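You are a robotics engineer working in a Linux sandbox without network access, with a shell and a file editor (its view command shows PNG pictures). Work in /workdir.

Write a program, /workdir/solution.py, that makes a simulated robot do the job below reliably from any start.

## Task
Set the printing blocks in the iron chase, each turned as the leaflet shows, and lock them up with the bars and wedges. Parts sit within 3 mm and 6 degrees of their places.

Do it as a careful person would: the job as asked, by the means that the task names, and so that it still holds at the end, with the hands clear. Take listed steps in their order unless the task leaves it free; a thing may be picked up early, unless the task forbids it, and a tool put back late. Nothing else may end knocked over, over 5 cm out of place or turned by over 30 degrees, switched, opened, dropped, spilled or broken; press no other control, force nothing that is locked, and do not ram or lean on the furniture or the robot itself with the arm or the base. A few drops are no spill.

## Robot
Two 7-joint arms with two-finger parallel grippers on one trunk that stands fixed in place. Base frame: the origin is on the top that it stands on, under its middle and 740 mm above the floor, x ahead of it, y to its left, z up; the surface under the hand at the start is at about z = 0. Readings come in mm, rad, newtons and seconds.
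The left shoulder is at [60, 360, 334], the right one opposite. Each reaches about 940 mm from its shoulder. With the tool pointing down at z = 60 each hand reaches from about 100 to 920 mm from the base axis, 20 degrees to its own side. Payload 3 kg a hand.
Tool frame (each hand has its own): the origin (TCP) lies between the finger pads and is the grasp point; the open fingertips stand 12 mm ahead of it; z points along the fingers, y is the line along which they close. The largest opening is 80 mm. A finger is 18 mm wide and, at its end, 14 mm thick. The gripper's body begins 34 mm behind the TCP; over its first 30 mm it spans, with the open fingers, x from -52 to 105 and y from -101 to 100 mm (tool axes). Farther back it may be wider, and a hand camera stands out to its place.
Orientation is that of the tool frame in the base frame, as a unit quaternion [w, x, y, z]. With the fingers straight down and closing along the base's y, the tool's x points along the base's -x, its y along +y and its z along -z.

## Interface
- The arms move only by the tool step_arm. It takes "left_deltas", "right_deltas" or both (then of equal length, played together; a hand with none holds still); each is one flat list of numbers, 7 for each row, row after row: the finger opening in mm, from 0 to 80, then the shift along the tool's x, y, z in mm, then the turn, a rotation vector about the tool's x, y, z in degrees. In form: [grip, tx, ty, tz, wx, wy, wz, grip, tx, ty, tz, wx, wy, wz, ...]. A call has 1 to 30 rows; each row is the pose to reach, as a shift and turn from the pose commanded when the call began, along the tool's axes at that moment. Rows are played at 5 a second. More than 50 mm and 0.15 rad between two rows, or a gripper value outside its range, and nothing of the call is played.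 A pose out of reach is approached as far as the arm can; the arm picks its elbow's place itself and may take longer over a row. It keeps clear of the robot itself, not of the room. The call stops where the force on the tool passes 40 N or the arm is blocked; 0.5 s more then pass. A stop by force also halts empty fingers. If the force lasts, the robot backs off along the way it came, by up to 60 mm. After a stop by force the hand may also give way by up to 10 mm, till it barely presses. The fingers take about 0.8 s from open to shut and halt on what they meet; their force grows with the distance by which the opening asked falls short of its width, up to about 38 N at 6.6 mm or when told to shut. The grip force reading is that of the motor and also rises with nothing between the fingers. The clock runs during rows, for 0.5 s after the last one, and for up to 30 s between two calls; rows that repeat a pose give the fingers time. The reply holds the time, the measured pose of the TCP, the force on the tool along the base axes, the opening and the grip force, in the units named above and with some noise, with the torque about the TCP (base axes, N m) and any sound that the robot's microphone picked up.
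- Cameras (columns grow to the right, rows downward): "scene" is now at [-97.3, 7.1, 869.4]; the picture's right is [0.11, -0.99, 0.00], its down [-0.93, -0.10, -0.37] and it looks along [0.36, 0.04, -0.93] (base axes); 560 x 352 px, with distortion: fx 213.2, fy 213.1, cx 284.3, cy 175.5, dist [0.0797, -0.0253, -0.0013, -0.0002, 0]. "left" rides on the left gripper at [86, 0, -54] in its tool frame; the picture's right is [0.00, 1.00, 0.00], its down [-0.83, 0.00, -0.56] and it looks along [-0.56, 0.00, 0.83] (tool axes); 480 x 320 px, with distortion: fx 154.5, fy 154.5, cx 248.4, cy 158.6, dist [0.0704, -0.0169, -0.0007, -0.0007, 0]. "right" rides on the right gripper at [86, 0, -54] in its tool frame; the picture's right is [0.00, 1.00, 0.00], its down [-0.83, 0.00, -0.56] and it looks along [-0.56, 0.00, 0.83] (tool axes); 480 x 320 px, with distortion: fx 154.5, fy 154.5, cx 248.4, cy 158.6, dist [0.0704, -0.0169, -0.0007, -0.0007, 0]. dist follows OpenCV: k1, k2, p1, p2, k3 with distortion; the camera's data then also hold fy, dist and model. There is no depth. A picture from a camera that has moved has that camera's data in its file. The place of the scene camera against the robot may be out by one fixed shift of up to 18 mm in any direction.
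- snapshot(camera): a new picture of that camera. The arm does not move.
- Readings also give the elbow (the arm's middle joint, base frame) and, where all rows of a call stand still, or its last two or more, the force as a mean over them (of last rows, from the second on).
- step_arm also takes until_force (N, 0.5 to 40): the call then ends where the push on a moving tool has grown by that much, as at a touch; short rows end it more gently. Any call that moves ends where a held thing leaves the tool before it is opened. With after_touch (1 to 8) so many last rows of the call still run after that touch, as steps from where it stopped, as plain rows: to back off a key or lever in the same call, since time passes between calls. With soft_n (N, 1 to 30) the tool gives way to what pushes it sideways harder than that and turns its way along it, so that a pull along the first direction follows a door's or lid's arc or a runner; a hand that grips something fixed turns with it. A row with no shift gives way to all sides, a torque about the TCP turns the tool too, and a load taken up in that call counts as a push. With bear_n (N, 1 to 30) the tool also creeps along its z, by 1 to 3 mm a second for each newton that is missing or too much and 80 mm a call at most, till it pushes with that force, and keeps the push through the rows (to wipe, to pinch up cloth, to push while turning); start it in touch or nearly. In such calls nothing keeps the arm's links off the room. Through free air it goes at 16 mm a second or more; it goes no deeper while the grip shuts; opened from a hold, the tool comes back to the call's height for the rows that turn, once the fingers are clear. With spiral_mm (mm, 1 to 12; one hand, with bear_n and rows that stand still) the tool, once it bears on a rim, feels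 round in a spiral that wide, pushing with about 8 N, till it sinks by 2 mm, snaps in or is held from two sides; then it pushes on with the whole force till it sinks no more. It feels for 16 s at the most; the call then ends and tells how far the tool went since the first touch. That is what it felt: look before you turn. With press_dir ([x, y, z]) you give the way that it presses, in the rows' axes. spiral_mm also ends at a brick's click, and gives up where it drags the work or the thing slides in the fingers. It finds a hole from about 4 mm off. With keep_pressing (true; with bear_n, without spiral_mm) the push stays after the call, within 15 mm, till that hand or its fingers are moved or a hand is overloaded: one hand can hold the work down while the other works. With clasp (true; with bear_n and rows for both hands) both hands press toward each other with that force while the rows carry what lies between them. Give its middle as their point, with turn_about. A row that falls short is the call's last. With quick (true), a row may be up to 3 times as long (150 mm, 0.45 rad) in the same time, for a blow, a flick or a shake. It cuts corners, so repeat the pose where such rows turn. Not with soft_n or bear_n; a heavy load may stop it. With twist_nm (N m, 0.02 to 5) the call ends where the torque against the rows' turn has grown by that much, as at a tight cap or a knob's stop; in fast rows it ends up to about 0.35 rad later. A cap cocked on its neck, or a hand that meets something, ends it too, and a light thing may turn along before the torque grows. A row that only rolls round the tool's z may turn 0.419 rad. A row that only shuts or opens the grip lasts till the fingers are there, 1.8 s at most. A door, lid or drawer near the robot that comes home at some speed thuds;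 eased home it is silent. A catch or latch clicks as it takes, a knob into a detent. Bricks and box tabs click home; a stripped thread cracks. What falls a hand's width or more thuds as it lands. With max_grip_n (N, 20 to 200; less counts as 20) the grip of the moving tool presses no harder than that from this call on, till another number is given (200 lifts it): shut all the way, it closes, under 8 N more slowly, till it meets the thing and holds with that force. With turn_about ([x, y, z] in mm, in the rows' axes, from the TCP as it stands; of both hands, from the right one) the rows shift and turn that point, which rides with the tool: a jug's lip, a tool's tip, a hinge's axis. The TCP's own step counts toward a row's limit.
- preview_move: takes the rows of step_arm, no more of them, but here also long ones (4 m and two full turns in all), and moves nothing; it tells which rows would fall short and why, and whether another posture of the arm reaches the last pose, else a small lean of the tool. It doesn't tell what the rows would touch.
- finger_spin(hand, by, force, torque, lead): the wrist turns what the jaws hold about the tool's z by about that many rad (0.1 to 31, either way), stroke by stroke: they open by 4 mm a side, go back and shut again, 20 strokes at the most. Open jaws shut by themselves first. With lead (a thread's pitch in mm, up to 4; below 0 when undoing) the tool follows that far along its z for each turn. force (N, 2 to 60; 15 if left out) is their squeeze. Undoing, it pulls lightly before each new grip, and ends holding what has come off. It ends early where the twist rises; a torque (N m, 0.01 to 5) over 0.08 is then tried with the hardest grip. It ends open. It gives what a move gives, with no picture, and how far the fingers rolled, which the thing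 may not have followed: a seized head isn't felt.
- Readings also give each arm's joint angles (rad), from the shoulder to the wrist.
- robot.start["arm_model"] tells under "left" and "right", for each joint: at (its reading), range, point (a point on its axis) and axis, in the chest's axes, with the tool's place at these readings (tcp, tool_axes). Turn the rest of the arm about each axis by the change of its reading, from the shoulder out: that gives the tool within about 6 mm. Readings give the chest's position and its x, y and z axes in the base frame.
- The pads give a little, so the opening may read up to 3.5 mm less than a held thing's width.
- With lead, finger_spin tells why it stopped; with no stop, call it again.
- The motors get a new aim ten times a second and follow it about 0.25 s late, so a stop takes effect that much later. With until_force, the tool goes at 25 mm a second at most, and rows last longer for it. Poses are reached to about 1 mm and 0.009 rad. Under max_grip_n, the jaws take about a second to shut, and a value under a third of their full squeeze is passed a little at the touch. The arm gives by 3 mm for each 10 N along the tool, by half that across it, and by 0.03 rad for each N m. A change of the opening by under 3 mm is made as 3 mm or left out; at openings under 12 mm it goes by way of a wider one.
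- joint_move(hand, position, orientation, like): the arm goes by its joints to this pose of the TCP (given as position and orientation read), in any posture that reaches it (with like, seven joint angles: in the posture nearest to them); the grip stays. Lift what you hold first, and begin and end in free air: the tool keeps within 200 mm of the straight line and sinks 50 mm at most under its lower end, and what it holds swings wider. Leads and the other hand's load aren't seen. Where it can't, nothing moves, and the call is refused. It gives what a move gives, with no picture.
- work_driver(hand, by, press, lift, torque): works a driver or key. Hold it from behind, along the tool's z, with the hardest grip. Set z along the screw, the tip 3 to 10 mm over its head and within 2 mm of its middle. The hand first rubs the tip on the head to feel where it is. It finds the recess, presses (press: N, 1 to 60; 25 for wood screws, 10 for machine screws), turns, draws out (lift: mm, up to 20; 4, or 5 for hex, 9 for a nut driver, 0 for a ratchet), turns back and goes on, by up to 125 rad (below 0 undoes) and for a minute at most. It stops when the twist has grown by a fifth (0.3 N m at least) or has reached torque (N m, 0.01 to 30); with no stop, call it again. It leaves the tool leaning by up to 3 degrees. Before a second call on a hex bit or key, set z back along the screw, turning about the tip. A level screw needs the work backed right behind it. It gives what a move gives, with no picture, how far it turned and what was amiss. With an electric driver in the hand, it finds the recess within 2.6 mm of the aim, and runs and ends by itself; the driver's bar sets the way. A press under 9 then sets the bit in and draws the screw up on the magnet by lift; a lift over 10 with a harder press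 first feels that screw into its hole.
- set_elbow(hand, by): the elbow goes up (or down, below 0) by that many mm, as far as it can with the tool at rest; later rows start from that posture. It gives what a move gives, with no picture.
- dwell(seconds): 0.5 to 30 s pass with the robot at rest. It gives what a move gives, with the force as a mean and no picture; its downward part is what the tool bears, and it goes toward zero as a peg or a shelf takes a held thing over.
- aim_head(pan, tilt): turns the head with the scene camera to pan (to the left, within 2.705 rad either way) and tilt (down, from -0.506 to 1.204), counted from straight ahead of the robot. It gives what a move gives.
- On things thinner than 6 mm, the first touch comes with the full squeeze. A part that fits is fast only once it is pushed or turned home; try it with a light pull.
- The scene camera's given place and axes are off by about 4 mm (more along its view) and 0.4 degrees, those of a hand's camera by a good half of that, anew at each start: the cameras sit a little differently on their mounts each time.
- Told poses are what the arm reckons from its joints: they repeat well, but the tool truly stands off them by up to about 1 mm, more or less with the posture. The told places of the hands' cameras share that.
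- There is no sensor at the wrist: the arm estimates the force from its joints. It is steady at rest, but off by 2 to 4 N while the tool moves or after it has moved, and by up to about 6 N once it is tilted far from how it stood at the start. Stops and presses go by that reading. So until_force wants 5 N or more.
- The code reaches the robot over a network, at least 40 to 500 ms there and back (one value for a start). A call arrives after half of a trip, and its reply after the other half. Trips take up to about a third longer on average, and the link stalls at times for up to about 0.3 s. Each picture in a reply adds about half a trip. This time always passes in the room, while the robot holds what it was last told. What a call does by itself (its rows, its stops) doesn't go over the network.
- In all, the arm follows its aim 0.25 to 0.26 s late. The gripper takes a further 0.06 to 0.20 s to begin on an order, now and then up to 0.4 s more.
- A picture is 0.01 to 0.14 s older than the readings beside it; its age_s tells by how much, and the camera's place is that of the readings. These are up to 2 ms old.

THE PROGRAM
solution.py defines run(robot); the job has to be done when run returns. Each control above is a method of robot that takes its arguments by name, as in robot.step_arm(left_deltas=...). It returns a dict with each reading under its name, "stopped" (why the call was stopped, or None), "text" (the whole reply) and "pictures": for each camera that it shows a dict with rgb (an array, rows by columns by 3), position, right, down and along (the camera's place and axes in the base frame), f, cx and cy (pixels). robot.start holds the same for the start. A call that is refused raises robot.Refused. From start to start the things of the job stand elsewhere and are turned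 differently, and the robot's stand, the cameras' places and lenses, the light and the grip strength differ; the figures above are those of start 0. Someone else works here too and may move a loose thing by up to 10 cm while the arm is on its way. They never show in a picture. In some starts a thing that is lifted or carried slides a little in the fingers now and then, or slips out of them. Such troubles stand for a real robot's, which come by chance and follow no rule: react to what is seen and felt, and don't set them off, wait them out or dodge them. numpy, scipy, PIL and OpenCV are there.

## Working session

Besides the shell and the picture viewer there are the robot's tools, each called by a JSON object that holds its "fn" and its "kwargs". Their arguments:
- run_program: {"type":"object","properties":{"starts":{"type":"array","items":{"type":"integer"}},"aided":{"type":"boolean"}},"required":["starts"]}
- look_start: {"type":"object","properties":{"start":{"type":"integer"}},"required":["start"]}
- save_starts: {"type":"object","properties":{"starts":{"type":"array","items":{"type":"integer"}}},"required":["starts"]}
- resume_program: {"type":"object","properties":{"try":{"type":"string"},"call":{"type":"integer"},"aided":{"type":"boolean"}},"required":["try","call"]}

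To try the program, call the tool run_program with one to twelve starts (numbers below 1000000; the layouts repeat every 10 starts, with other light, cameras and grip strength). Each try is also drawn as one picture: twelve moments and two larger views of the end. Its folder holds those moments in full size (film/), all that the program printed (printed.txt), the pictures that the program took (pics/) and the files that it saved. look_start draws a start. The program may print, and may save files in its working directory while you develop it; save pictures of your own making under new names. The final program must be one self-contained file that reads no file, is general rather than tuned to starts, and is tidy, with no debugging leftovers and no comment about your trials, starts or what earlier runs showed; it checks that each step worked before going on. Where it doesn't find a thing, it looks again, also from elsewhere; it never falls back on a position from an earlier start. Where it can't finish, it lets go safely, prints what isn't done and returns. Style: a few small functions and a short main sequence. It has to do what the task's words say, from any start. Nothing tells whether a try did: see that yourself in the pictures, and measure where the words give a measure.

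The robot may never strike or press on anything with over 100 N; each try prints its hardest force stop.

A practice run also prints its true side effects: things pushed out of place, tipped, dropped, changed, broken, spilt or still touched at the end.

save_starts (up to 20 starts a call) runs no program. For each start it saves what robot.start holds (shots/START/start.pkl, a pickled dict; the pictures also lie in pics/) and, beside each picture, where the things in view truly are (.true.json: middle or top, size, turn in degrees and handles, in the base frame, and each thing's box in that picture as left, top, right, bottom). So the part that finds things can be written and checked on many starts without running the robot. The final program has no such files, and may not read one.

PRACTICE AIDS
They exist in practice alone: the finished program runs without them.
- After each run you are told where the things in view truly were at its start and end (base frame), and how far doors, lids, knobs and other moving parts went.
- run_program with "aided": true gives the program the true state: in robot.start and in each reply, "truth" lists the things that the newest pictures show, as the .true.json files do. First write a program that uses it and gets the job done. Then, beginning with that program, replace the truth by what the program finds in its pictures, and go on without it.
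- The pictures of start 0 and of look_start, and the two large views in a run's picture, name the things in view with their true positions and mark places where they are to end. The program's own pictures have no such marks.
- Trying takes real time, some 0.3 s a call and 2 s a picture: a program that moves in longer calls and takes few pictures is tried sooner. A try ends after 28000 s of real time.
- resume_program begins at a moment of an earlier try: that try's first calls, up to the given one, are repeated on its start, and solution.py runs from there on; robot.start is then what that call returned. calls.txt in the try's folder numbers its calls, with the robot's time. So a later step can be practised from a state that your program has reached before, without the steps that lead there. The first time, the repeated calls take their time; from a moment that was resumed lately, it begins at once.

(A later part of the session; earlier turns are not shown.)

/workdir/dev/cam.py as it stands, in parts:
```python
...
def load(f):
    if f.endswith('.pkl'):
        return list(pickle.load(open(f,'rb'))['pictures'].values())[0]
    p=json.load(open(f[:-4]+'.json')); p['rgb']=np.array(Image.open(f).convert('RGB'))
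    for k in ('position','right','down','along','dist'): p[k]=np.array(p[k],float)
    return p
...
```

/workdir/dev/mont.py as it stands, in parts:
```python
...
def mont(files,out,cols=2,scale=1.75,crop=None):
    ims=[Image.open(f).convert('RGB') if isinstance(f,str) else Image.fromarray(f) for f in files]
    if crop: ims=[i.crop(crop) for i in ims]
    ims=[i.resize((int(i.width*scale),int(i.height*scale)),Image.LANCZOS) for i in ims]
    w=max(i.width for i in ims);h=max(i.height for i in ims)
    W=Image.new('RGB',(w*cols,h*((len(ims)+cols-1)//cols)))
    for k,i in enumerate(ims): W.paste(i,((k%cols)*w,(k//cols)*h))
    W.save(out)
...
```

```bash
cd /workdir; ls; ls dev; cat dev/p1_geometry.py; cat dev/p2_vision.py
```

```text
dev
pics
runs
shots
solution.py
start0
v
cam.py
kin.py
layouts.py
mont.py
p1_geometry.py
p2_vision.py
p3_arm.py
t1.py
t2.py
t3.py
t4.py
t5.py
"""Sets the printing blocks in the chase as the leaflet shows and locks them up.

Lengths are in mm, angles of frames in degrees, joint angles in rad. Poses are 4 x 4 matrices.
"""
from itertools import product

import cv2
import numpy as np
from scipy import ndimage
from scipy.sparse.csgraph import dijkstra
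from scipy.spatial.transform import Rotation

inv = np.linalg.inv
RNG = np.random.default_rng(0)


class Trouble(Exception):
    """A step did not work out."""


# ---------------------------------------------------------------- geometry

def frame(x=0, y=0, z=0, yaw=0, pitch=0, roll=0):
    """A pose, or a stack of poses if arrays are given."""
    v = np.stack(np.broadcast_arrays(x, y, z, yaw, pitch, roll), -1).astype(float)
    pose = np.zeros(v.shape[:-1] + (4, 4))
    pose[..., :3, :3] = Rotation.from_euler("ZYX", v[..., 3:], degrees=True).as_matrix()
    pose[..., :3, 3], pose[..., 3, 3] = v[..., :3], 1
    return pose


def apply(pose, points):
    return np.asarray(points, float) @ np.swapaxes(pose[..., :3, :3], -1, -2) + pose[..., None, :3, 3]


def heading(pose):
    return np.degrees(np.arctan2(pose[1, 0], pose[0, 0]))


def difference(a, b):
    """The shift and the rotation vector from pose a to pose b, in a's axes."""
    step = inv(a) @ b
    return step[:3, 3], Rotation.from_matrix(step[:3, :3]).as_rotvec(degrees=True)


def close(a, b, mm, degrees):
    shift, turn = difference(a, b)
    return np.linalg.norm(shift) <= mm and np.linalg.norm(turn) <= degrees


def grid(*axes):
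    return np.stack(np.meshgrid(*axes, indexing="ij"), -1).reshape(-1, len(axes)).astype(float)


class Box:
    def __init__(self, pose, size):
        self.pose, self.half = pose, np.array(size) / 2

    def distance(self, points):
        out = np.abs((points - self.pose[:3, 3]) @ self.pose[:3, :3]) - self.half
        return np.linalg.norm(np.maximum(out, 0), axis=-1) + np.minimum(out.max(-1), 0)

    def hides(self, eye, points, margin):
        """Whether the box, grown by the margin, lies between the eye and each point."""
        eye, points = apply(inv(self.pose), [eye]), apply(inv(self.pose), points)
        cuts = (np.array([[[-1]], [[1]]]) * (self.half + margin) - eye) / (points - eye + 1e-9)
        enter, leave = cuts.min(0).max(1), cuts.max(0).min(1)
        return (enter < leave) & (enter < 1) & (leave > 0)


DOWN = frame(pitch=180)


# ---------------------------------------------------------------- the job

# The chase's frame lies on the table under its middle, x to the far side and y to the left.
INNER, OUTER = np.array([175.5, 221]) / 2, np.array([210, 255]) / 2
FLOOR, RIM = 4, 16
NOTCH_WIDTH, NOTCH_DEPTH = 31, 5.5
NEAR_NOTCHES, RIGHT_NOTCH = (65.0, -25.6), 19.7

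BLOCK = (45, 45, 28)
SIZES = {"leaf": BLOCK, "petal": BLOCK, "ring": BLOCK, "wave": BLOCK,
         "short bar": (134, 14, 14), "long bar": (218, 14, 14), "wedge": (30, 30, 25)}
SAME_AFTER = {"leaf": 90, "petal": 360, "ring": 90, "wave": 360, "short bar": 180, "long bar": 180, "wedge": 90}

# The leaflet's rows, from the far one on, each from the left: kind and turn.
PATTERN = [[("leaf", 0), ("petal", 180), ("petal", 90), ("leaf", 0)],
           [("ring", 0), ("petal", -90), ("petal", 0), ("ring", 0)],
           [("wave", 0), ("wave", 0), ("wave", 0), ("wave", 0)]]


class Part(Box):
    def __init__(self, kind, pose):
        super().__init__(pose, SIZES[kind])
        self.kind = kind

    def poses_alike(self):
        return self.pose @ frame(yaw=np.arange(0, 360, SAME_AFTER[self.kind]))


def places():
    """Every part at its place in the chase's frame, in the leaflet's order."""
    far, left = INNER
    spots = [(kind, far - 22.5 - 45 * r, left - 22.5 - 45 * c, turn)
             for r, row in enumerate(PATTERN) for c, (kind, turn) in enumerate(row)]
    spots += [("short bar", far - 67.5, left - 187, 0), ("long bar", far - 142, 0, 90)]
    spots += [("wedge", far - 165, y, 0) for y in NEAR_NOTCHES] + [("wedge", RIGHT_NOTCH, left - 210.2, 90)]
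    return [Part(kind, frame(x, y, FLOOR + SIZES[kind][2] / 2, turn)) for kind, x, y, turn in spots]


# ---------------------------------------------------------------- pictures

class View:
    """A hand camera's picture, with what the gripper hides of it."""

    def __init__(self, picture, tool, opening, shift):
        self.lens, self.image, self.blurred = picture, picture["rgb"].astype(np.float32), {}
        self.eye = picture["position"] + tool[:3, :3] @ shift
        self.axes = np.array([picture["right"], picture["down"], picture["along"]], float)
        self.cover = [Box(tool @ frame(z=-70), (48, 204, 72))]
        for side in (-1, 1):
            self.cover += [Box(tool @ frame(0, side * (opening / 2 + 7), 3), (18, 14, 18)),
                           Box(tool @ frame(0, side * (opening / 2 + 17), -20), (21, 20, 30))]

    def pixels(self, points):
        local = (points - self.eye) @ self.axes.T
        x, y = np.moveaxis(np.clip(local[..., :2] / np.maximum(local[..., 2:], 1), -1.75, 1.75), -1, 0)
        k1, k2, p1, p2, k3 = self.lens["dist"]
        r = np.minimum(x * x + y * y, 3.2)
        gain = 1 + r * (k1 + r * (k2 + r * k3))
        return np.stack([self.lens["cx"] + self.lens["f"] * (x * gain + 2 * p1 * x * y + p2 * (r + 2 * x * x)),
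                         self.lens["cy"] + self.lens["fy"] * (y * gain + 2 * p2 * x * y + p1 * (r + 2 * y * y))], -1)

    def colours(self, pixels, blur):
        if blur not in self.blurred:
            self.blurred[blur] = cv2.GaussianBlur(self.image, (0, 0), blur)
        at = pixels.astype(np.float32).reshape(len(pixels), -1, 2)
        found = cv2.remap(self.blurred[blur], at, None, cv2.INTER_CUBIC, borderMode=cv2.BORDER_REPLICATE)
        return np.maximum(found, 0).reshape(pixels.shape[:-1] + (3,))

    def sees(self, points, boxes=(), margin=1):
        flat = points.reshape(-1, 3)
        pixels = self.pixels(flat)
        seen = ((pixels > 2) & (pixels < np.array(self.image.shape[1::-1]) - 3)).all(1)
        for box, grow in [(b, 1.5) for b in self.cover] + [(b, margin) for b in boxes]:
            seen &= ~box.hides(self.eye, flat, grow)
        return seen.reshape(points.shape[:-1])

    def grain(self, point):
        """The size of a pixel at this point."""
        return max((point - self.eye) @ self.axes[2], 40) / self.lens["f"]


def edge_rating(view, edges, pose, boxes, blur):
    """A function that rates poses near this one by the contrast along the edges that are in sight."""
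    pieces = []
    for a, b in edges:
        count = int(np.ceil(np.linalg.norm(b - a) / 16))
        pieces += list(np.linspace(a, b, 4 * count + 2)[1:-1].reshape(count, 4, 3))
    pieces = np.reshape(pieces, (-1, 4, 3))
    pieces = pieces[view.sees(apply(pose, pieces), boxes).all(1)]
    if len(pieces) < 4:
        return None
    pixels = view.pixels(apply(pose, pieces))
    across = (pixels[:, -1:] - pixels[:, :1])[..., ::-1] * [1, -1]
    across *= blur / (np.linalg.norm(across, axis=-1, keepdims=True) + 1e-6)
    light = view.colours(pixels, 6).mean((1, 2)) + 20

    def rate(poses):
        at = view.pixels(apply(poses, pieces.reshape(-1, 3))).reshape(len(poses), -1, 4, 2)
        step = (view.colours(at + across, blur) - view.colours(at - across, blur)).mean(2)
        contrast = np.linalg.norm(step, axis=-1) / light
        return (contrast / (contrast + .5)).mean(1)
    return rate


def climb(rate, pose, spread, rounds, count=100):
    """The best rated pose within about the spread (x, y, z, yaw, pitch, roll) of this one, and its rating."""
    spread = np.array(spread, float)
    tries = RNG.uniform(-1, 1, (4 * count, 6)) * spread
    for _ in range(rounds):
        ratings = rate(pose @ frame(*tries.T))
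        best = tries[np.argsort(-ratings)[:count // 8]]
        mix = RNG.normal(size=(count, len(best))) / np.sqrt(len(best))
        tries = np.vstack([best[:1], best[:4].mean(0) + 1.2 * mix @ (best - best[0])])
    return pose @ frame(*best[0]), ratings.max()


def chase_edges(eye):
    """The chase's outer edge, and the top and foot of the inner walls that face the eye."""
    (x, y), half, deep = INNER, NOTCH_WIDTH / 2, NOTCH_DEPTH
    line = [(x, y), (-x, y)]
    for at in NEAR_NOTCHES:
        line += [(-x, at + half), (-x - deep, at + half), (-x - deep, at - half), (-x, at - half)]
    line += [(-x, -y), (RIGHT_NOTCH - half, -y), (RIGHT_NOTCH - half, -y - deep),
             (RIGHT_NOTCH + half, -y - deep), (RIGHT_NOTCH + half, -y), (x, -y), (x, y)]
    edges = []
    for a, b in zip(np.array(line), np.array(line[1:])):
        inward = (b - a)[::-1] * [-1, 1] / np.linalg.norm(b - a)
        if inward @ (eye[:2] - a) > .15 * eye[2]:
            edges += [(np.r_[a, z], np.r_[b, z]) for z in (FLOOR, RIM)]
    corners = np.c_[OUTER * [(1, 1), (-1, 1), (-1, -1), (1, -1), (1, 1)], np.full(5, RIM)]
    return edges + list(zip(corners, corners[1:]))


def fit_chase(view, pose, boxes, slack):
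    """The chase's pose as this view shows it, when it is known to within the slack."""
    rating = 0
    for blur, reach in ((2.0, slack), (1.0, view.grain(pose[:3, 3]))):
        rate = edge_rating(view, chase_edges(apply(inv(pose), [view.eye])[0]), pose, boxes, blur)
        if rate:
            pose, rating = climb(rate, pose, (reach, reach, min(reach, 3), reach / 2, 0, 0), 9)
    return pose, rating


def spot_chase(view):
    """Searches a view from high up for the chase."""
    spots = grid(np.arange(240, 400, 8), np.arange(-320, 321, 8), [0], np.arange(-12, 13, 4))
    rate = edge_rating(view, chase_edges(np.array([0, 0, 300])), frame(300), (), 2.0)
    ratings = np.concatenate([rate(frame(*some.T)) for some in np.array_split(spots, 20)])
    return fit_chase(view, frame(*spots[ratings.argmax()]), (), 8)
```

```bash
cd /workdir; cat dev/p3_arm.py; cat dev/t5.py; cat dev/layouts.py; cat dev/cam.py; cat dev/mont.py; cat solution.py
```

```text
# ---------------------------------------------------------------- arms

def balls(radius, *axes):
    points = grid(*axes)
    return np.c_[points, np.full(len(points), radius)]


# The gripper's body, its rear box and its camera as balls (x, y, z, radius) in the tool's frame.
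GRIPPER = np.vstack([balls(26, [0], np.linspace(-82, 82, 7), [-54]), balls(38, [0], np.linspace(-70, 70, 5), [-82]),
                     balls(21, [-38], [-18, 0, 18], [-52, -72]),
                     [[86, 0, -54, 26], [62, 0, -88, 20], [40, 0, -112, 22], [0, 0, -125, 62]]])


def finger_balls(opening):
    one = np.vstack([balls(4, [-6, 0, 6], [4, 12], [9, 3, -3]), balls(9, [-3, 3], [13], [-11]),
                     balls(11, [-2, 2], [17], [-24])]) + [0, opening / 2, 0, 0]
    return np.vstack([one, one * [1, -1, 1, 1]])


def load_balls(part, held):
    """Balls along the lower edges of a part that is held at this pose in the tool's frame."""
    x, y, z = part.half - 2
    ring = balls(4, np.linspace(-x, x, 2 + int(x / 7)), np.linspace(-y, y, 2 + int(y / 7)), [-z])
    return np.c_[apply(held, ring[:, :3]), ring[:, 3]]


class Chain:
    """One arm's kinematics and its links as balls."""

    def __init__(self, model, chest):
        self.zero = np.array(model["at"])
        self.low, self.high = np.array(model["range"]).T
        self.point, self.axis = np.array(model["point"]) + chest, np.array(model["axis"])
        self.axis /= np.linalg.norm(self.axis, axis=1, keepdims=True)
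        self.tool = frame(*(np.array(model["tcp"]) + chest))
        self.tool[:3, :3] = Rotation.from_matrix(np.transpose(model["tool_axes"])).as_matrix()
        self.shoulder, self.mirror = self.point[0], np.sign(self.axis[0, 2])
        shoulder, _, upper, elbow, wrist, _, flange = self.point
        fore = self.axis[4] * np.sign(self.axis[4] @ (elbow - wrist))
        plate = self.axis[5] * self.mirror
        links = [(0, shoulder + s * self.axis[1], 62) for s in (-70, 0, 70)]
        links += [(1, shoulder + t * (upper - shoulder), 66) for t in (.25, .5, .75)]
        links += [(2, elbow + s * self.axis[3], 62) for s in (-55, 0, 55)]
        links += [(4, wrist + s * fore, 62) for s in (300, 220)] + [(4, wrist + 140 * fore + 50 * plate, 56)]
        links += [(4, wrist + s * fore + 80 * plate, 48) for s in (70, 0)] + [(5, wrist, 58)]
        links += [(5, flange - s * self.tool[:3, 2], 52) for s in (60, 110)]
        self.link, self.centre, self.radius = map(np.array, zip(*links))

    def frames(self, q):
        """For a stack of postures, how each link has moved."""
        out = np.tile(np.eye(4), (len(q), 7, 1, 1))
        turns = Rotation.from_rotvec(((q - self.zero)[..., None] * self.axis).reshape(-1, 3))
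        out[..., :3, :3] = turns.as_matrix().reshape(-1, 7, 3, 3)
        out[..., :3, 3] = self.point - (out[..., :3, :3] @ self.point[..., None])[..., 0]
        for j in range(1, 7):
            out[:, j] = out[:, j - 1] @ out[:, j]
        return out

    def forward(self, q):
        return self.frames(np.atleast_2d(q))[:, 6] @ self.tool

    def balls(self, q, extra):
        """The centres and radii of the links' balls, then of the gripper's and the extra ones."""
        frames, hand = self.frames(q), np.vstack([GRIPPER, extra])
        links = apply(frames[:, self.link], self.centre[:, None])[:, :, 0]
        return (np.concatenate([links, apply(frames[:, 6] @ self.tool, hand[:, :3])], 1),
                np.r_[self.radius, hand[:, 3]])

    def solve(self, goal, q, rounds=25):
        """Postures for the goal from these first guesses, and which of them reach it."""
        for _ in range(rounds):
            frames = self.frames(q)
            tool = frames[:, 6] @ self.tool
            axes = (frames[..., :3, :3] @ self.axis[..., None])[..., 0]
            lever = tool[:, None, :3, 3] - apply(frames, self.point[:, None])[:, :, 0]
            jacobian = np.concatenate([np.cross(axes, lever) / 300, axes], 2)
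            turn = Rotation.from_matrix(goal[..., :3, :3] @ np.swapaxes(tool[:, :3, :3], 1, 2)).as_rotvec()
            miss = np.c_[(goal[..., :3, 3] - tool[:, :3, 3]) / 300, turn]
            if np.abs(miss).max() < 1e-4:
                break
            square = np.swapaxes(jacobian, 1, 2) @ jacobian + 5e-4 * np.eye(6)
            step = (jacobian @ np.linalg.solve(square, miss[..., None]))[..., 0]
            step /= np.maximum(1, np.abs(step).max(1, keepdims=True) / .5)
            q = np.clip(q + step, self.low + .07, self.high - .07)
        return q, np.linalg.norm(miss, axis=1) < 2e-3

    def guesses(self, goal):
        away = goal[:3, 3] - self.shoulder
        azimuth = np.arctan2(away[1], away[0])
        roll = (self.mirror * (azimuth - np.arctan2(-goal[0, 1], goal[1, 1])) + .8 + np.pi) % (2 * np.pi) - np.pi - .8
        return np.array([[self.mirror * azimuth - swing, .2, swing, 2.3, twist, .7, roll + whole]
                         for swing, twist, whole in product((0, -.8, .8), (0, -1, 1), (0, -2 * np.pi * np.sign(roll)))])

    def strain(self, q):
        """How far postures are from an easy one: elbow up, wrist straight, joints off their ends."""
        room = np.minimum(q - self.low, self.high - q)
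        return np.abs(q[:, 2]) * .5 + np.abs(q[:, 4]) + 6 * np.maximum(.25 - room, 0).sum(1)

    def parked(self, facing):
        """The posture with the hand high and ahead, and the shoulder's narrow side turned to a point."""
        away = facing[:2] - self.shoulder[:2]
        turn = self.mirror * ((np.arctan2(away[1], away[0]) + np.pi / 2) % np.pi - np.pi / 2)
        return np.array([turn, 0, -turn, 1.8, 0, 1.34, 0])


def robot_boxes():
    """The camera post, its head facing ahead, and the feet of both arms."""
    boxes = [Box(frame(z=22), (96, 96, 46)), Box(frame(z=65), (140, 74, 44)), Box(frame(-20, 0, 92), (220, 58, 28)),
             Box(frame(-92, 0, 485, pitch=-11.3), (74, 34, 790)), Box(frame(-130, 0, 870), (140, 120, 100))]
    for y in (360, -360):
        boxes += [Box(frame(0, y, 10), (190, 192, 20)), Box(frame(-10, y, 55), (150, 150, 110))]
        boxes += [Box(frame(60, y, z, turn), (2 * r, .83 * r, height))
                  for z, height, r in ((30, 60, 76), (150, 300, 62)) for turn in (0, 45, 90, 135)]
    return boxes


def clearance(chain, q, extra, boxes, other):
    """The least gap for each posture: to the table, the boxes, the other arm's balls and the arm itself."""
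    centres, radii = chain.balls(q, extra)
    moving, outer = slice(3, None), slice(12, None)
    gaps = [(centres[..., 2] - radii).min(1)]
    low, high = centres.min(0) - radii[:, None], centres.max(0) + radii[:, None]
    for box in boxes:
        reach = np.abs(box.pose[:3, :3]) @ box.half + 30
        near = ((low < box.pose[:3, 3] + reach) & (high > box.pose[:3, 3] - reach)).all(1)
        near[:6] = False
        if near.any():
            gaps.append((box.distance(centres[:, near]) - radii[near]).min(1))
    for (a, ra), (b, rb) in (((centres[:, moving], radii[moving]), other),
                             ((centres[:, outer], radii[outer]), (centres[:, :6], radii[:6]))):
        square = (a * a).sum(-1)[..., None] + (b * b).sum(-1)[:, None] - 2 * a @ np.swapaxes(b, 1, 2)
        gaps.append((np.sqrt(np.maximum(square, 0)) - ra[:, None] - rb).min((1, 2)))
    return np.min(gaps, 0)


class Arm:
    """One arm's readings and moves."""

    def __init__(self, robot, hand, readings):
        self.robot, self.hand, self.readings = robot, hand, readings
        self.chain = Chain(readings["arm_model"][hand], np.array(readings["chest position"]))
        self.aim, self.grip = self.pose(), 80
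        self.camera_shift = np.zeros(3)

    def read(self, name):
        return np.array(self.readings[f"{self.hand}_{name}"])

    def pose(self):
        pose = frame(*self.read("position"))
        pose[:3, :3] = Rotation.from_quat(self.read("orientation"), scalar_first=True).as_matrix()
        return pose

    def view(self):
        picture = self.robot.snapshot(camera=self.hand)["pictures"][self.hand]
        return View(picture, self.pose(), self.read("opening"), self.camera_shift)

    def note(self, reply, goal):
        """Takes in a reply and tells whether the tool got to the goal."""
        self.readings.update(reply)
        arrived = not reply["stopped"] and close(self.pose(), goal, 6, 3)
        self.aim = goal if arrived else self.pose()
        return arrived

    def play(self, poses, grips, **options):
        rows = [np.r_[grip, np.r_[difference(self.aim, pose)]] for pose, grip in zip(poses, grips)]
        self.grip = grips[-1]
        reply = self.robot.step_arm(**{f"{self.hand}_deltas": np.ravel(rows).tolist()}, **options)
        return self.note(reply, poses[-1])

    def move(self, *goals, speed=80, **options):
        """Moves in straight lines through the goals; False if it is stopped on the way."""
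        poses, last = [], self.aim
        for goal in goals:
            shift, turn = difference(last, goal)
            count = int(max(np.linalg.norm(shift) * 5 / speed, np.linalg.norm(turn) / 7)) + 1
            for share in np.arange(1, count + 1) / count:
                step = frame(*shift * share)
                step[:3, :3] = Rotation.from_rotvec(turn * share, degrees=True).as_matrix()
                poses.append(last @ step)
            last = goal
        parts = np.array_split(poses, (len(poses) + 29) // 30)
        return all(self.play(some, [self.grip] * len(some), **options) for some in parts)

    def set_grip(self, opening):
        self.play([self.aim] * 2, [opening] * 2)

    def swing(self, q):
        """Goes by the joints to this posture."""
        goal = self.chain.forward(q)[0]
        turn = Rotation.from_matrix(goal[:3, :3]).as_quat(scalar_first=True)
        try:
            reply = self.robot.joint_move(hand=self.hand, position=goal[:3, 3].tolist(),
                                          orientation=turn.tolist(), like=q.tolist())
        except self.robot.Refused:
            return False
        return self.note(reply, goal)


def find_route(chain, start, goal, gap):
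    """Postures to go through so that straight joint moves keep clear; gap(postures) tells how clear."""
    nodes = np.array([start, goal])
    for spread in (0, 25, 70, 140):
        if spread:
            share = RNG.choice([0, 0, .25, .5, .75, 1, 1], 50)[:, None]
            between = start + share * (goal - start)
            poses = frame(*RNG.normal(0, spread, (2, 50)), RNG.uniform(20, 60 + 2 * spread, 50)) @ chain.forward(between)
            vias, _ = chain.solve(poses, between, 8)
            nodes = np.vstack([nodes, vias[gap(vias) > 15]])
        room = np.minimum(gap(nodes), 12)
        tools = chain.forward(nodes)[:, :3, 3]
        span = np.linalg.norm(tools[:, None] - tools, axis=2) + 120 * np.linalg.norm(nodes[:, None] - nodes, axis=2)
        cost, checked = span + 150, set()
        for _ in range(80):
            before = dijkstra(cost, indices=0, return_predecessors=True)[1]
            if before[1] < 0:
                break
            route = [1]
            while route[0]:
                route.insert(0, before[route[0]])
            for a, b in set(zip(route, route[1:])) - checked:
                share = np.linspace(0, 1, int(span[a, b] / 15) + 3)
                need = np.minimum(room[a] + .1 * span[a, b] * share, room[b] + .1 * span[a, b] * (1 - share))
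                if (gap(nodes[a] + share[:, None] * (nodes[b] - nodes[a])) < np.minimum(need, 12) - 2).any():
                    cost[a, b] = cost[b, a] = 0
                    break
                checked.add((a, b))
            else:
                return nodes[route[1:]]
    return None
import sys,pickle,time; sys.path.insert(0,'dev')
exec(''.join(open(f'dev/{f}.py').read() for f in('p1_geometry','p2_vision','p3_arm')))
import cam
np.set_printoptions(precision=2,suppress=True,linewidth=150)
def V(f,op=80):
    p=cam.load(f); R=np.array([p['right'],p['down'],p['along']]).T@np.array([[0,1,0],[-.826,0,-.5637],[-.5637,0,.826]])
    T=frame(*(p['position']-R@[86,0,-54])); T[:3,:3]=R
    return View(p,T,op,np.zeros(3))
for f in ['004_start0/snap_hiL','004_start0/snap_hiR','003_start0/snap_chase_hi']:
    t=time.time(); P,r=spot_chase(V(f'runs/{f}.pkl')); print(f,P[:3,3],heading(P),r,time.time()-t)
for n in ['chase_hi','chase_lo','chase_far','chase_right','chase_right2','chase_near']:
  for k in range(2):
    t=time.time(); P,r=fit_chase(V(f'runs/003_start0/snap_{n}.pkl'),frame(303,141,0,1),(),5); print(n,P[:3,3],'%.2f %.2f %.2f'%(heading(P),r,time.time()-t))
import json
CH={0:138,1:80,2:-20,3:185,4:185,5:-112,6:-25,7:-15,8:170,9:200}
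KIND={'green leaf block':'leaf','red petal block':'petal','purple ring block':'ring','blue wave block':'wave','short locking bar':'short bar','long locking bar':'long bar','brown wedge':'wedge'}
def truth(s):
    d={}
    for ss in (s%10,s%10+10):
      for c in ['scene','left','right']:
        for t in json.load(open(f'/workdir/shots/{ss}/pics/000_{c}.true.json'))['things']:
            if t['name'] in KIND and not any(abs(t['centre'][0]-k[1])+abs(t['centre'][1]-k[2])<8 for k in d):
                d[(KIND[t['name']],t['centre'][0],t['centre'][1])]=t['yaw']
    return [(*k,v) for k,v in d.items()]
import numpy as np, cv2, pickle, json
from PIL import Image
def load(f):
    if f.endswith('.pkl'):
        return list(pickle.load(open(f,'rb'))['pictures'].values())[0]
    p=json.load(open(f[:-4]+'.json')); p['rgb']=np.array(Image.open(f).convert('RGB'))
    for k in ('position','right','down','along','dist'): p[k]=np.array(p[k],float)
    return p
def proj(p,P):
    d=np.asarray(P,float)-p['position']
    z=d@p['along']; x=d@p['right']/z; y=d@p['down']/z
    k1,k2,p1,p2,k3=p['dist']; r2=x*x+y*y; s=1+k1*r2+k2*r2*r2+k3*r2**3
    u=p['f']*(x*s+2*p1*x*y+p2*(r2+2*x*x))+p['cx']; v=p['fy']*(y*s+p1*(r2+2*y*y)+2*p2*x*y)+p['cy']
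    bad=(z<1)|(r2>3.6)
    return np.stack([np.where(bad,-99,u),np.where(bad,-99,v)],-1)
def ray(p,uv):
    K=np.array([[p['f'],0,p['cx']],[0,p['fy'],p['cy']],[0,0,1]])
    n=cv2.undistortPointsIter(np.array(uv,float).reshape(-1,1,2),K,np.array(p['dist']),None,None,(3,50,1e-9)).reshape(-1,2)
    return n[:,:1]*p['right']+n[:,1:]*p['down']+p['along']
def hit(p,uv,z):
    r=ray(p,uv); return p['position']+r*((z-p['position'][2])/r[:,2:])
def sample(p,P):
    uv=proj(p,P).astype(np.float32)
    return cv2.remap(p['rgb'],uv[...,0],uv[...,1],cv2.INTER_CUBIC)
def top(p,x0,x1,y0,y1,z,res=.5):
    X,Y=np.meshgrid(np.arange(x1,x0,-res),np.arange(y1,y0,-res),indexing='ij')
    return sample(p,np.stack([X,Y,np.full_like(X,z)],-1))
def plane(p,axis,val,a0,a1,b0,b1,res=1,step=50,gam=.6):
    """picture laid on the plane coordinate[axis]=val; columns a (growing), rows b (falling)"""
    B,A=np.meshgrid(np.arange(b1,b0,-res),np.arange(a0,a1,res),indexing='ij')
    C=[A,B]; C.insert(axis,A*0+val)
    im=(255*(sample(p,np.stack(C,-1))/255.)**gam).astype(np.uint8).copy()
    for a in range(-1000,1000,step):
        c=int((a-a0)/res)
        if 0<=c<im.shape[1]: im[::6,c]=(255,255,0); cv2.putText(im,str(a),(c+1,12),0,.35,(0,255,255))
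        r=int((b1-a)/res)
        if 0<=r<im.shape[0]: im[r,::6]=(255,255,0); cv2.putText(im,str(a),(1,r-2),0,.35,(0,255,255))
    return im
import sys
from PIL import Image
def mont(files,out,cols=2,scale=1.75,crop=None):
    ims=[Image.open(f).convert('RGB') if isinstance(f,str) else Image.fromarray(f) for f in files]
    if crop: ims=[i.crop(crop) for i in ims]
    ims=[i.resize((int(i.width*scale),int(i.height*scale)),Image.LANCZOS) for i in ims]
    w=max(i.width for i in ims);h=max(i.height for i in ims)
    W=Image.new('RGB',(w*cols,h*((len(ims)+cols-1)//cols)))
    for k,i in enumerate(ims): W.paste(i,((k%cols)*w,(k//cols)*h))
    W.save(out)
if __name__=='__main__':
    mont(sys.argv[4:],sys.argv[1],int(sys.argv[2]),float(sys.argv[3]))
import numpy as np, time, pickle
from scipy.spatial.transform import Rotation as Rot
def rot(q): return Rot.from_quat([q[1],q[2],q[3],q[0]]).as_matrix()
def quat(R):
    x,y,z,w=Rot.from_matrix(R).as_quat(); return [float(w),float(x),float(y),float(z)]
DOWN=np.diag([-1.,1,-1])
def ori(yaw=0,pitch=0,roll=0):
    return Rot.from_euler('ZYX',[yaw,-pitch,roll],degrees=True).as_matrix()@DOWN
CAM=np.array([86,0,-54.])
def pose(p,R):
    T=np.eye(4);T[:3,:3]=R;T[:3,3]=p;return T
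class Kin:
    def __init__(s,start,h):
        m=start['arm_model'][h]; c=np.array(start['chest position'])
        s.at=np.array(m['at']); s.lo,s.hi=np.array(m['range']).T
        s.pt=np.array(m['point'])+c; s.ax=np.array(m['axis']); s.ax/=np.linalg.norm(s.ax,axis=1)[:,None]
        s.T0=pose(np.array(m['tcp'])+c,Rot.from_matrix(np.array(m['tool_axes']).T).as_matrix())
        s.K=np.array([np.cross(np.eye(3),a) for a in s.ax])
    def frames(s,q):
        q=np.atleast_2d(q); T=np.tile(np.eye(4),(len(q),1,1)); out=[]
        for j in range(7):
            d=(q[:,j]-s.at[j])[:,None,None]; K=s.K[j]
            M=np.tile(np.eye(4),(len(q),1,1)); M[:,:3,:3]+=np.sin(d)*K+(1-np.cos(d))*(K@K); M[:,:3,3]=s.pt[j]-M[:,:3,:3]@s.pt[j]
            T=T@M; out.append(T)
        return np.stack(out,1)
    def fk(s,q): return s.frames(q)[:,6]@s.T0
    def ik(s,G,q,n=60,pull=.2):
        q=np.atleast_2d(np.array(q,float)).copy(); q0=q.copy()
        for i in range(n):
            F=s.frames(q); T=F[:,6]@s.T0
            ax=np.einsum('njab,jb->nja',F[:,:,:3,:3],s.ax); pt=np.einsum('njab,jb->nja',F[:,:,:3,:3],s.pt)+F[:,:,:3,3]
            J=np.concatenate([np.cross(ax,T[:,None,:3,3]-pt)/300,ax],2).transpose(0,2,1)
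            e=np.concatenate([(G[...,:3,3]-T[:,:3,3])/300,Rot.from_matrix(G[...,:3,:3]@T[:,:3,:3].transpose(0,2,1)).as_rotvec()],1)
            b=(q0-q)*(pull if i<n-15 else 0)*np.array([0,0,1,0,1,0,0])
            d=b+(J.transpose(0,2,1)@np.linalg.solve(J@J.transpose(0,2,1)+1e-3*np.eye(6),(e-(J@b[...,None])[...,0])[...,None]))[...,0]
            q=np.clip(q+d/np.maximum(1,np.abs(d).max(1,keepdims=True)/.4),s.lo+.05,s.hi-.05)
        return q,np.linalg.norm(e,axis=1)*300
np.set_printoptions(precision=2,suppress=True,linewidth=150)
class B:
    def __init__(s,r): s.r=r; s.s=r.start; s.k={h:Kin(r.start,h) for h in('left','right')}
    def go(s,h,p,R,g=80,v=40,**k):
        p0=np.array(s.s[h+'_position']); R0=rot(s.s[h+'_orientation'])
        d=R0.T@(np.array(p)-p0); w=Rot.from_matrix(R0.T@R).as_rotvec()
        n=int(max(1,np.ceil(np.linalg.norm(d)/v),np.ceil(np.linalg.norm(w)/0.13)))
        rows=[]
        for i in range(1,n+1): rows+=[g,*(d*i/n),*np.degrees(w*i/n)]
        s.s=s.r.step_arm(**{h+'_deltas':[float(x) for x in rows]},**k)
        print('go',h,np.round(p),'->',s.s[h+'_position'],s.s['stopped'],'t',s.s['time'],s.s[h+'_joint angles'],s.s[h+'_opening'])
        return s.s
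    def jm(s,h,p,R):
        k=s.k[h]; G=pose(p,R); sh=k.pt[0]; az=np.arctan2(p[1]-sh[1],p[0]-sh[0])*k.ax[0][2]
        q0=np.array([[az+a,0,-a,2.3,0,.9,q7] for q7 in(-2.8,-1.4,0,1.4) for a in (0,-.6,.6)])
        q,e=k.ik(G,q0); c=np.where(e<.5,np.abs(q[:,2])+np.abs(q[:,4]),99); i=c.argmin()
        if c[i]==99: print('NO IK',p); return
        t=s.s['time']; qa=np.array(s.s[h+'_joint angles']); t0=time.time()
        try: s.s=s.r.joint_move(hand=h,position=[float(x) for x in p],orientation=quat(R),like=[float(x) for x in q[i]])
        except s.r.Refused as ex: print('REFUSED',h,p,q[i],ex); return
        print('jm',h,np.round(p),'err',np.array(s.s[h+'_position'])-p,'q',q[i],'dq',np.array(s.s[h+'_joint angles'])-q[i],'maxmove %.2f dt %.1f real %.1f'%(np.abs(q[i]-qa).max(),s.s['time']-t,time.time()-t0),s.s['stopped'],s.s['text'].split('\n')[0] if not s.s['text'].startswith('time') else '')
    def snap(s,c,name):
        pickle.dump(s.r.snapshot(camera=c),open(f'snap_{name}.pkl','wb'))
def run(robot):
    b=B(robot)
    b.jm('left',[380,450,320],ori(0,-34)); b.snap('left','hiL')
    b.jm('right',[380,-400,320],ori(0,-34)); b.snap('right','hiR')
    b.snap('scene','s1')
    b.jm('left',[400,500,400],ori(90,40)); b.snap('left','roomL')
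    b.jm('right',[400,-450,400],ori(-90,40)); b.snap('right','roomR')
    b.jm('right',[380,-400,320],ori(0,0))
    b.jm('left',[330,100,300],ori(170,35)); b.snap('left','post1')
    b.jm('left',[330,-50,150],ori(170,25)); b.snap('left','post2')
    b.jm('left',[380,450,320],ori(0,0))
    b.jm('right',[250,-150,300],ori(140,35)); b.snap('right','post3')
    b.jm('right',[330,-20,200],ori(90,0))
    b.jm('left',[330,130,210],ori(-90,45)); b.snap('left','finger_x')
    b.go('right',[330,-20,200],ori(90,0),g=0); b.go('right',[330,-20,200],ori(90,0),g=0); b.snap('left','finger_x0')
    b.jm('left',[330,190,210],ori(-90,45))
    b.jm('right',[330,-20,200],ori(0,0)); b.snap('left','finger_y0')
    b.jm('right',[453,-142,55],ori(13,-10)); b.go('right',[453,-142,55],ori(13,-10)); b.snap('right','wave')
    b.jm('right',[453,-142,120],ori(13,0))
    b.jm('right',[497,-308,120],ori(-10,-10));b.jm('right',[497,-308,55],ori(-10,-10)); b.snap('right','petal')
    b.jm('right',[497,-308,120],ori(-10,-10))
    b.jm('right',[203,-173,120],ori(27,0));b.jm('right',[203,-173,55],ori(27,0)); b.snap('right','ring')
    b.jm('right',[203,-173,120],ori(27,0))
    b.jm('right',[120,-73,120],ori(110,0));b.jm('right',[120,-73,55],ori(110,0)); b.snap('right','leaf')
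    b.jm('right',[120,-73,120],ori(110,0))
    b.jm('right',[380,-400,320],ori(0,0))
    b.jm('left',[403,298,120],ori(17,0)); b.jm('left',[403,298,45],ori(17,0)); b.snap('left','wedge')
    b.jm('left',[403,298,150],ori(17,0))
    b.jm('left',[218,369,150],ori(-4,-40));b.snap('scene','s2')
    b.jm('left',[218,369,45],ori(-4,-40));b.snap('scene','s3');b.snap('left','near1')
    b.jm('left',[218,369,150],ori(-4,-40))
    b.jm('left',[103,154,150],ori(-38,0));b.snap('scene','s4')
    b.jm('left',[103,154,45],ori(-38,0))
    b.jm('left',[103,154,150],ori(-38,0))
    b.jm('left',[24,199,150],ori(-103,-40));b.snap('scene','s5')
    b.jm('left',[24,199,45],ori(-103,-40));b.snap('scene','s6');b.snap('left','near2')
```

View /workdir/start0/pics/000_scene.png

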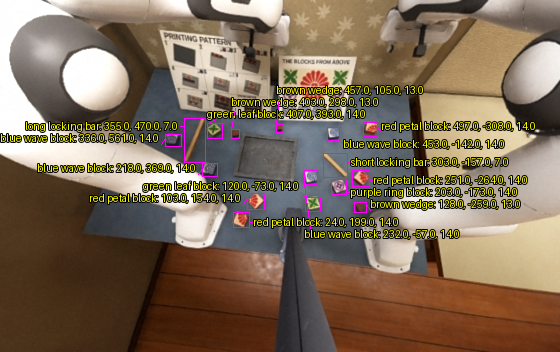

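```bash
cd /workdir; cat > /tmp/m.py <<'E'
import sys; sys.path.insert(0,'dev')
import cam, mont
fs=['004_start0/snap_hiL','004_start0/snap_hiR','003_start0/snap_chase_hi','003_start0/snap_chase_lo','004_start0/snap_wave','004_start0/snap_wedge']
mont.mont([cam.load(f'runs/{f}.pkl')['rgb'] for f in fs],'v/a.png',2,1.9)
E
python /tmp/m.py; ls runs/* ; python -c "
import json;print(json.dumps(json.load(open('/workdir/shots/0/pics/000_scene.true.json')))[:1500])"
```

```text
runs/002_start1:
pics

runs/003_start0:
calls.txt
film
film.png
pics
printed.txt
snap_chase_far.pkl
snap_chase_hi.pkl
snap_chase_lo.pkl
snap_chase_near.pkl
snap_chase_right.pkl
snap_chase_right2.pkl
snap_leaf0.pkl
snap_leaf1.pkl
snap_leaf2.pkl
snap_leaf3.pkl
snap_leaf4.pkl
snap_leaf5.pkl
snap_leaf6.pkl
snap_leaf7.pkl
snap_wedge.pkl
solution.py

runs/004_start0:
calls.txt
film
film.png
pics
printed.txt
snap_finger_x.pkl
snap_finger_x0.pkl
snap_finger_y0.pkl
snap_hiL.pkl
snap_hiR.pkl
snap_leaf.pkl
snap_near1.pkl
snap_near2.pkl
snap_petal.pkl
snap_post1.pkl
snap_post2.pkl
snap_post3.pkl
snap_ring.pkl
snap_roomL.pkl
snap_roomR.pkl
snap_s1.pkl
snap_s2.pkl
snap_s3.pkl
snap_s4.pkl
snap_s5.pkl
snap_s6.pkl
snap_wave.pkl
snap_wedge.pkl
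solution.py
{"time_s": 0.0, "things": [{"name": "green leaf block", "centre": [407.0, 393.0, 14.0], "size": [45.0, 45.0, 28.0], "yaw": -132.0, "tilt": 0, "foot_top_z": [0.0, 28.0], "box": [207, 123, 222, 138]}, {"name": "red petal block", "centre": [497.0, -308.0, 14.0], "size": [45.0, 45.0, 28.0], "yaw": -100.0, "tilt": 0, "foot_top_z": [0.0, 28.0], "box": [363, 122, 377, 136]}, {"name": "red petal block", "centre": [24.0, 199.0, 14.0], "size": [45.0, 45.0, 28.0], "yaw": -13.0, "tilt": 0, "foot_top_z": [0.0, 28.0], "box": [233, 212, 249, 227]}, {"name": "green leaf block", "centre": [120.0, -73.0, 14.0], "size": [45.0, 45.0, 28.0], "yaw": 20.0, "tilt": 0, "foot_top_z": [0.0, 28.0], "box": [305, 197, 320, 211]}, {"name": "purple ring block", "centre": [203.0, -173.0, 14.0], "size": [45.0, 45.0, 28.0], "yaw": 117.0, "tilt": 0, "foot_top_z": [0.0, 28.0], "box": [331, 179, 346, 194]}, {"name": "red petal block", "centre": [103.0, 154.0, 14.0], "size": [45.0, 45.0, 28.0], "yaw": 142.0, "tilt": 0, "foot_top_z": [0.0, 28.0], "box": [247, 193, 264, 209]}, {"name": "red petal block", "centre": [251.0, -264.0, 14.0], "size": [45.0, 45.0, 28.0], "yaw": -37.0, "tilt": 0, "foot_top_z": [0.0, 28.0], "box": [352, 170, 369, 186]}, {"name": "blue wave block", "centre": [336.0, 561.0, 14.0], "size": [45.0, 45.0, 28.0], "yaw": -88.0, "tilt": 0, "foot_top_z": [0.0, 28.0], "box": [165, 134, 181, 146]}, {"name": "blue wave block", "centre": [453.0, -142.0, 14.0], "size": [45.0, 45.0, 28.0], "yaw": 13.0, "til
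```

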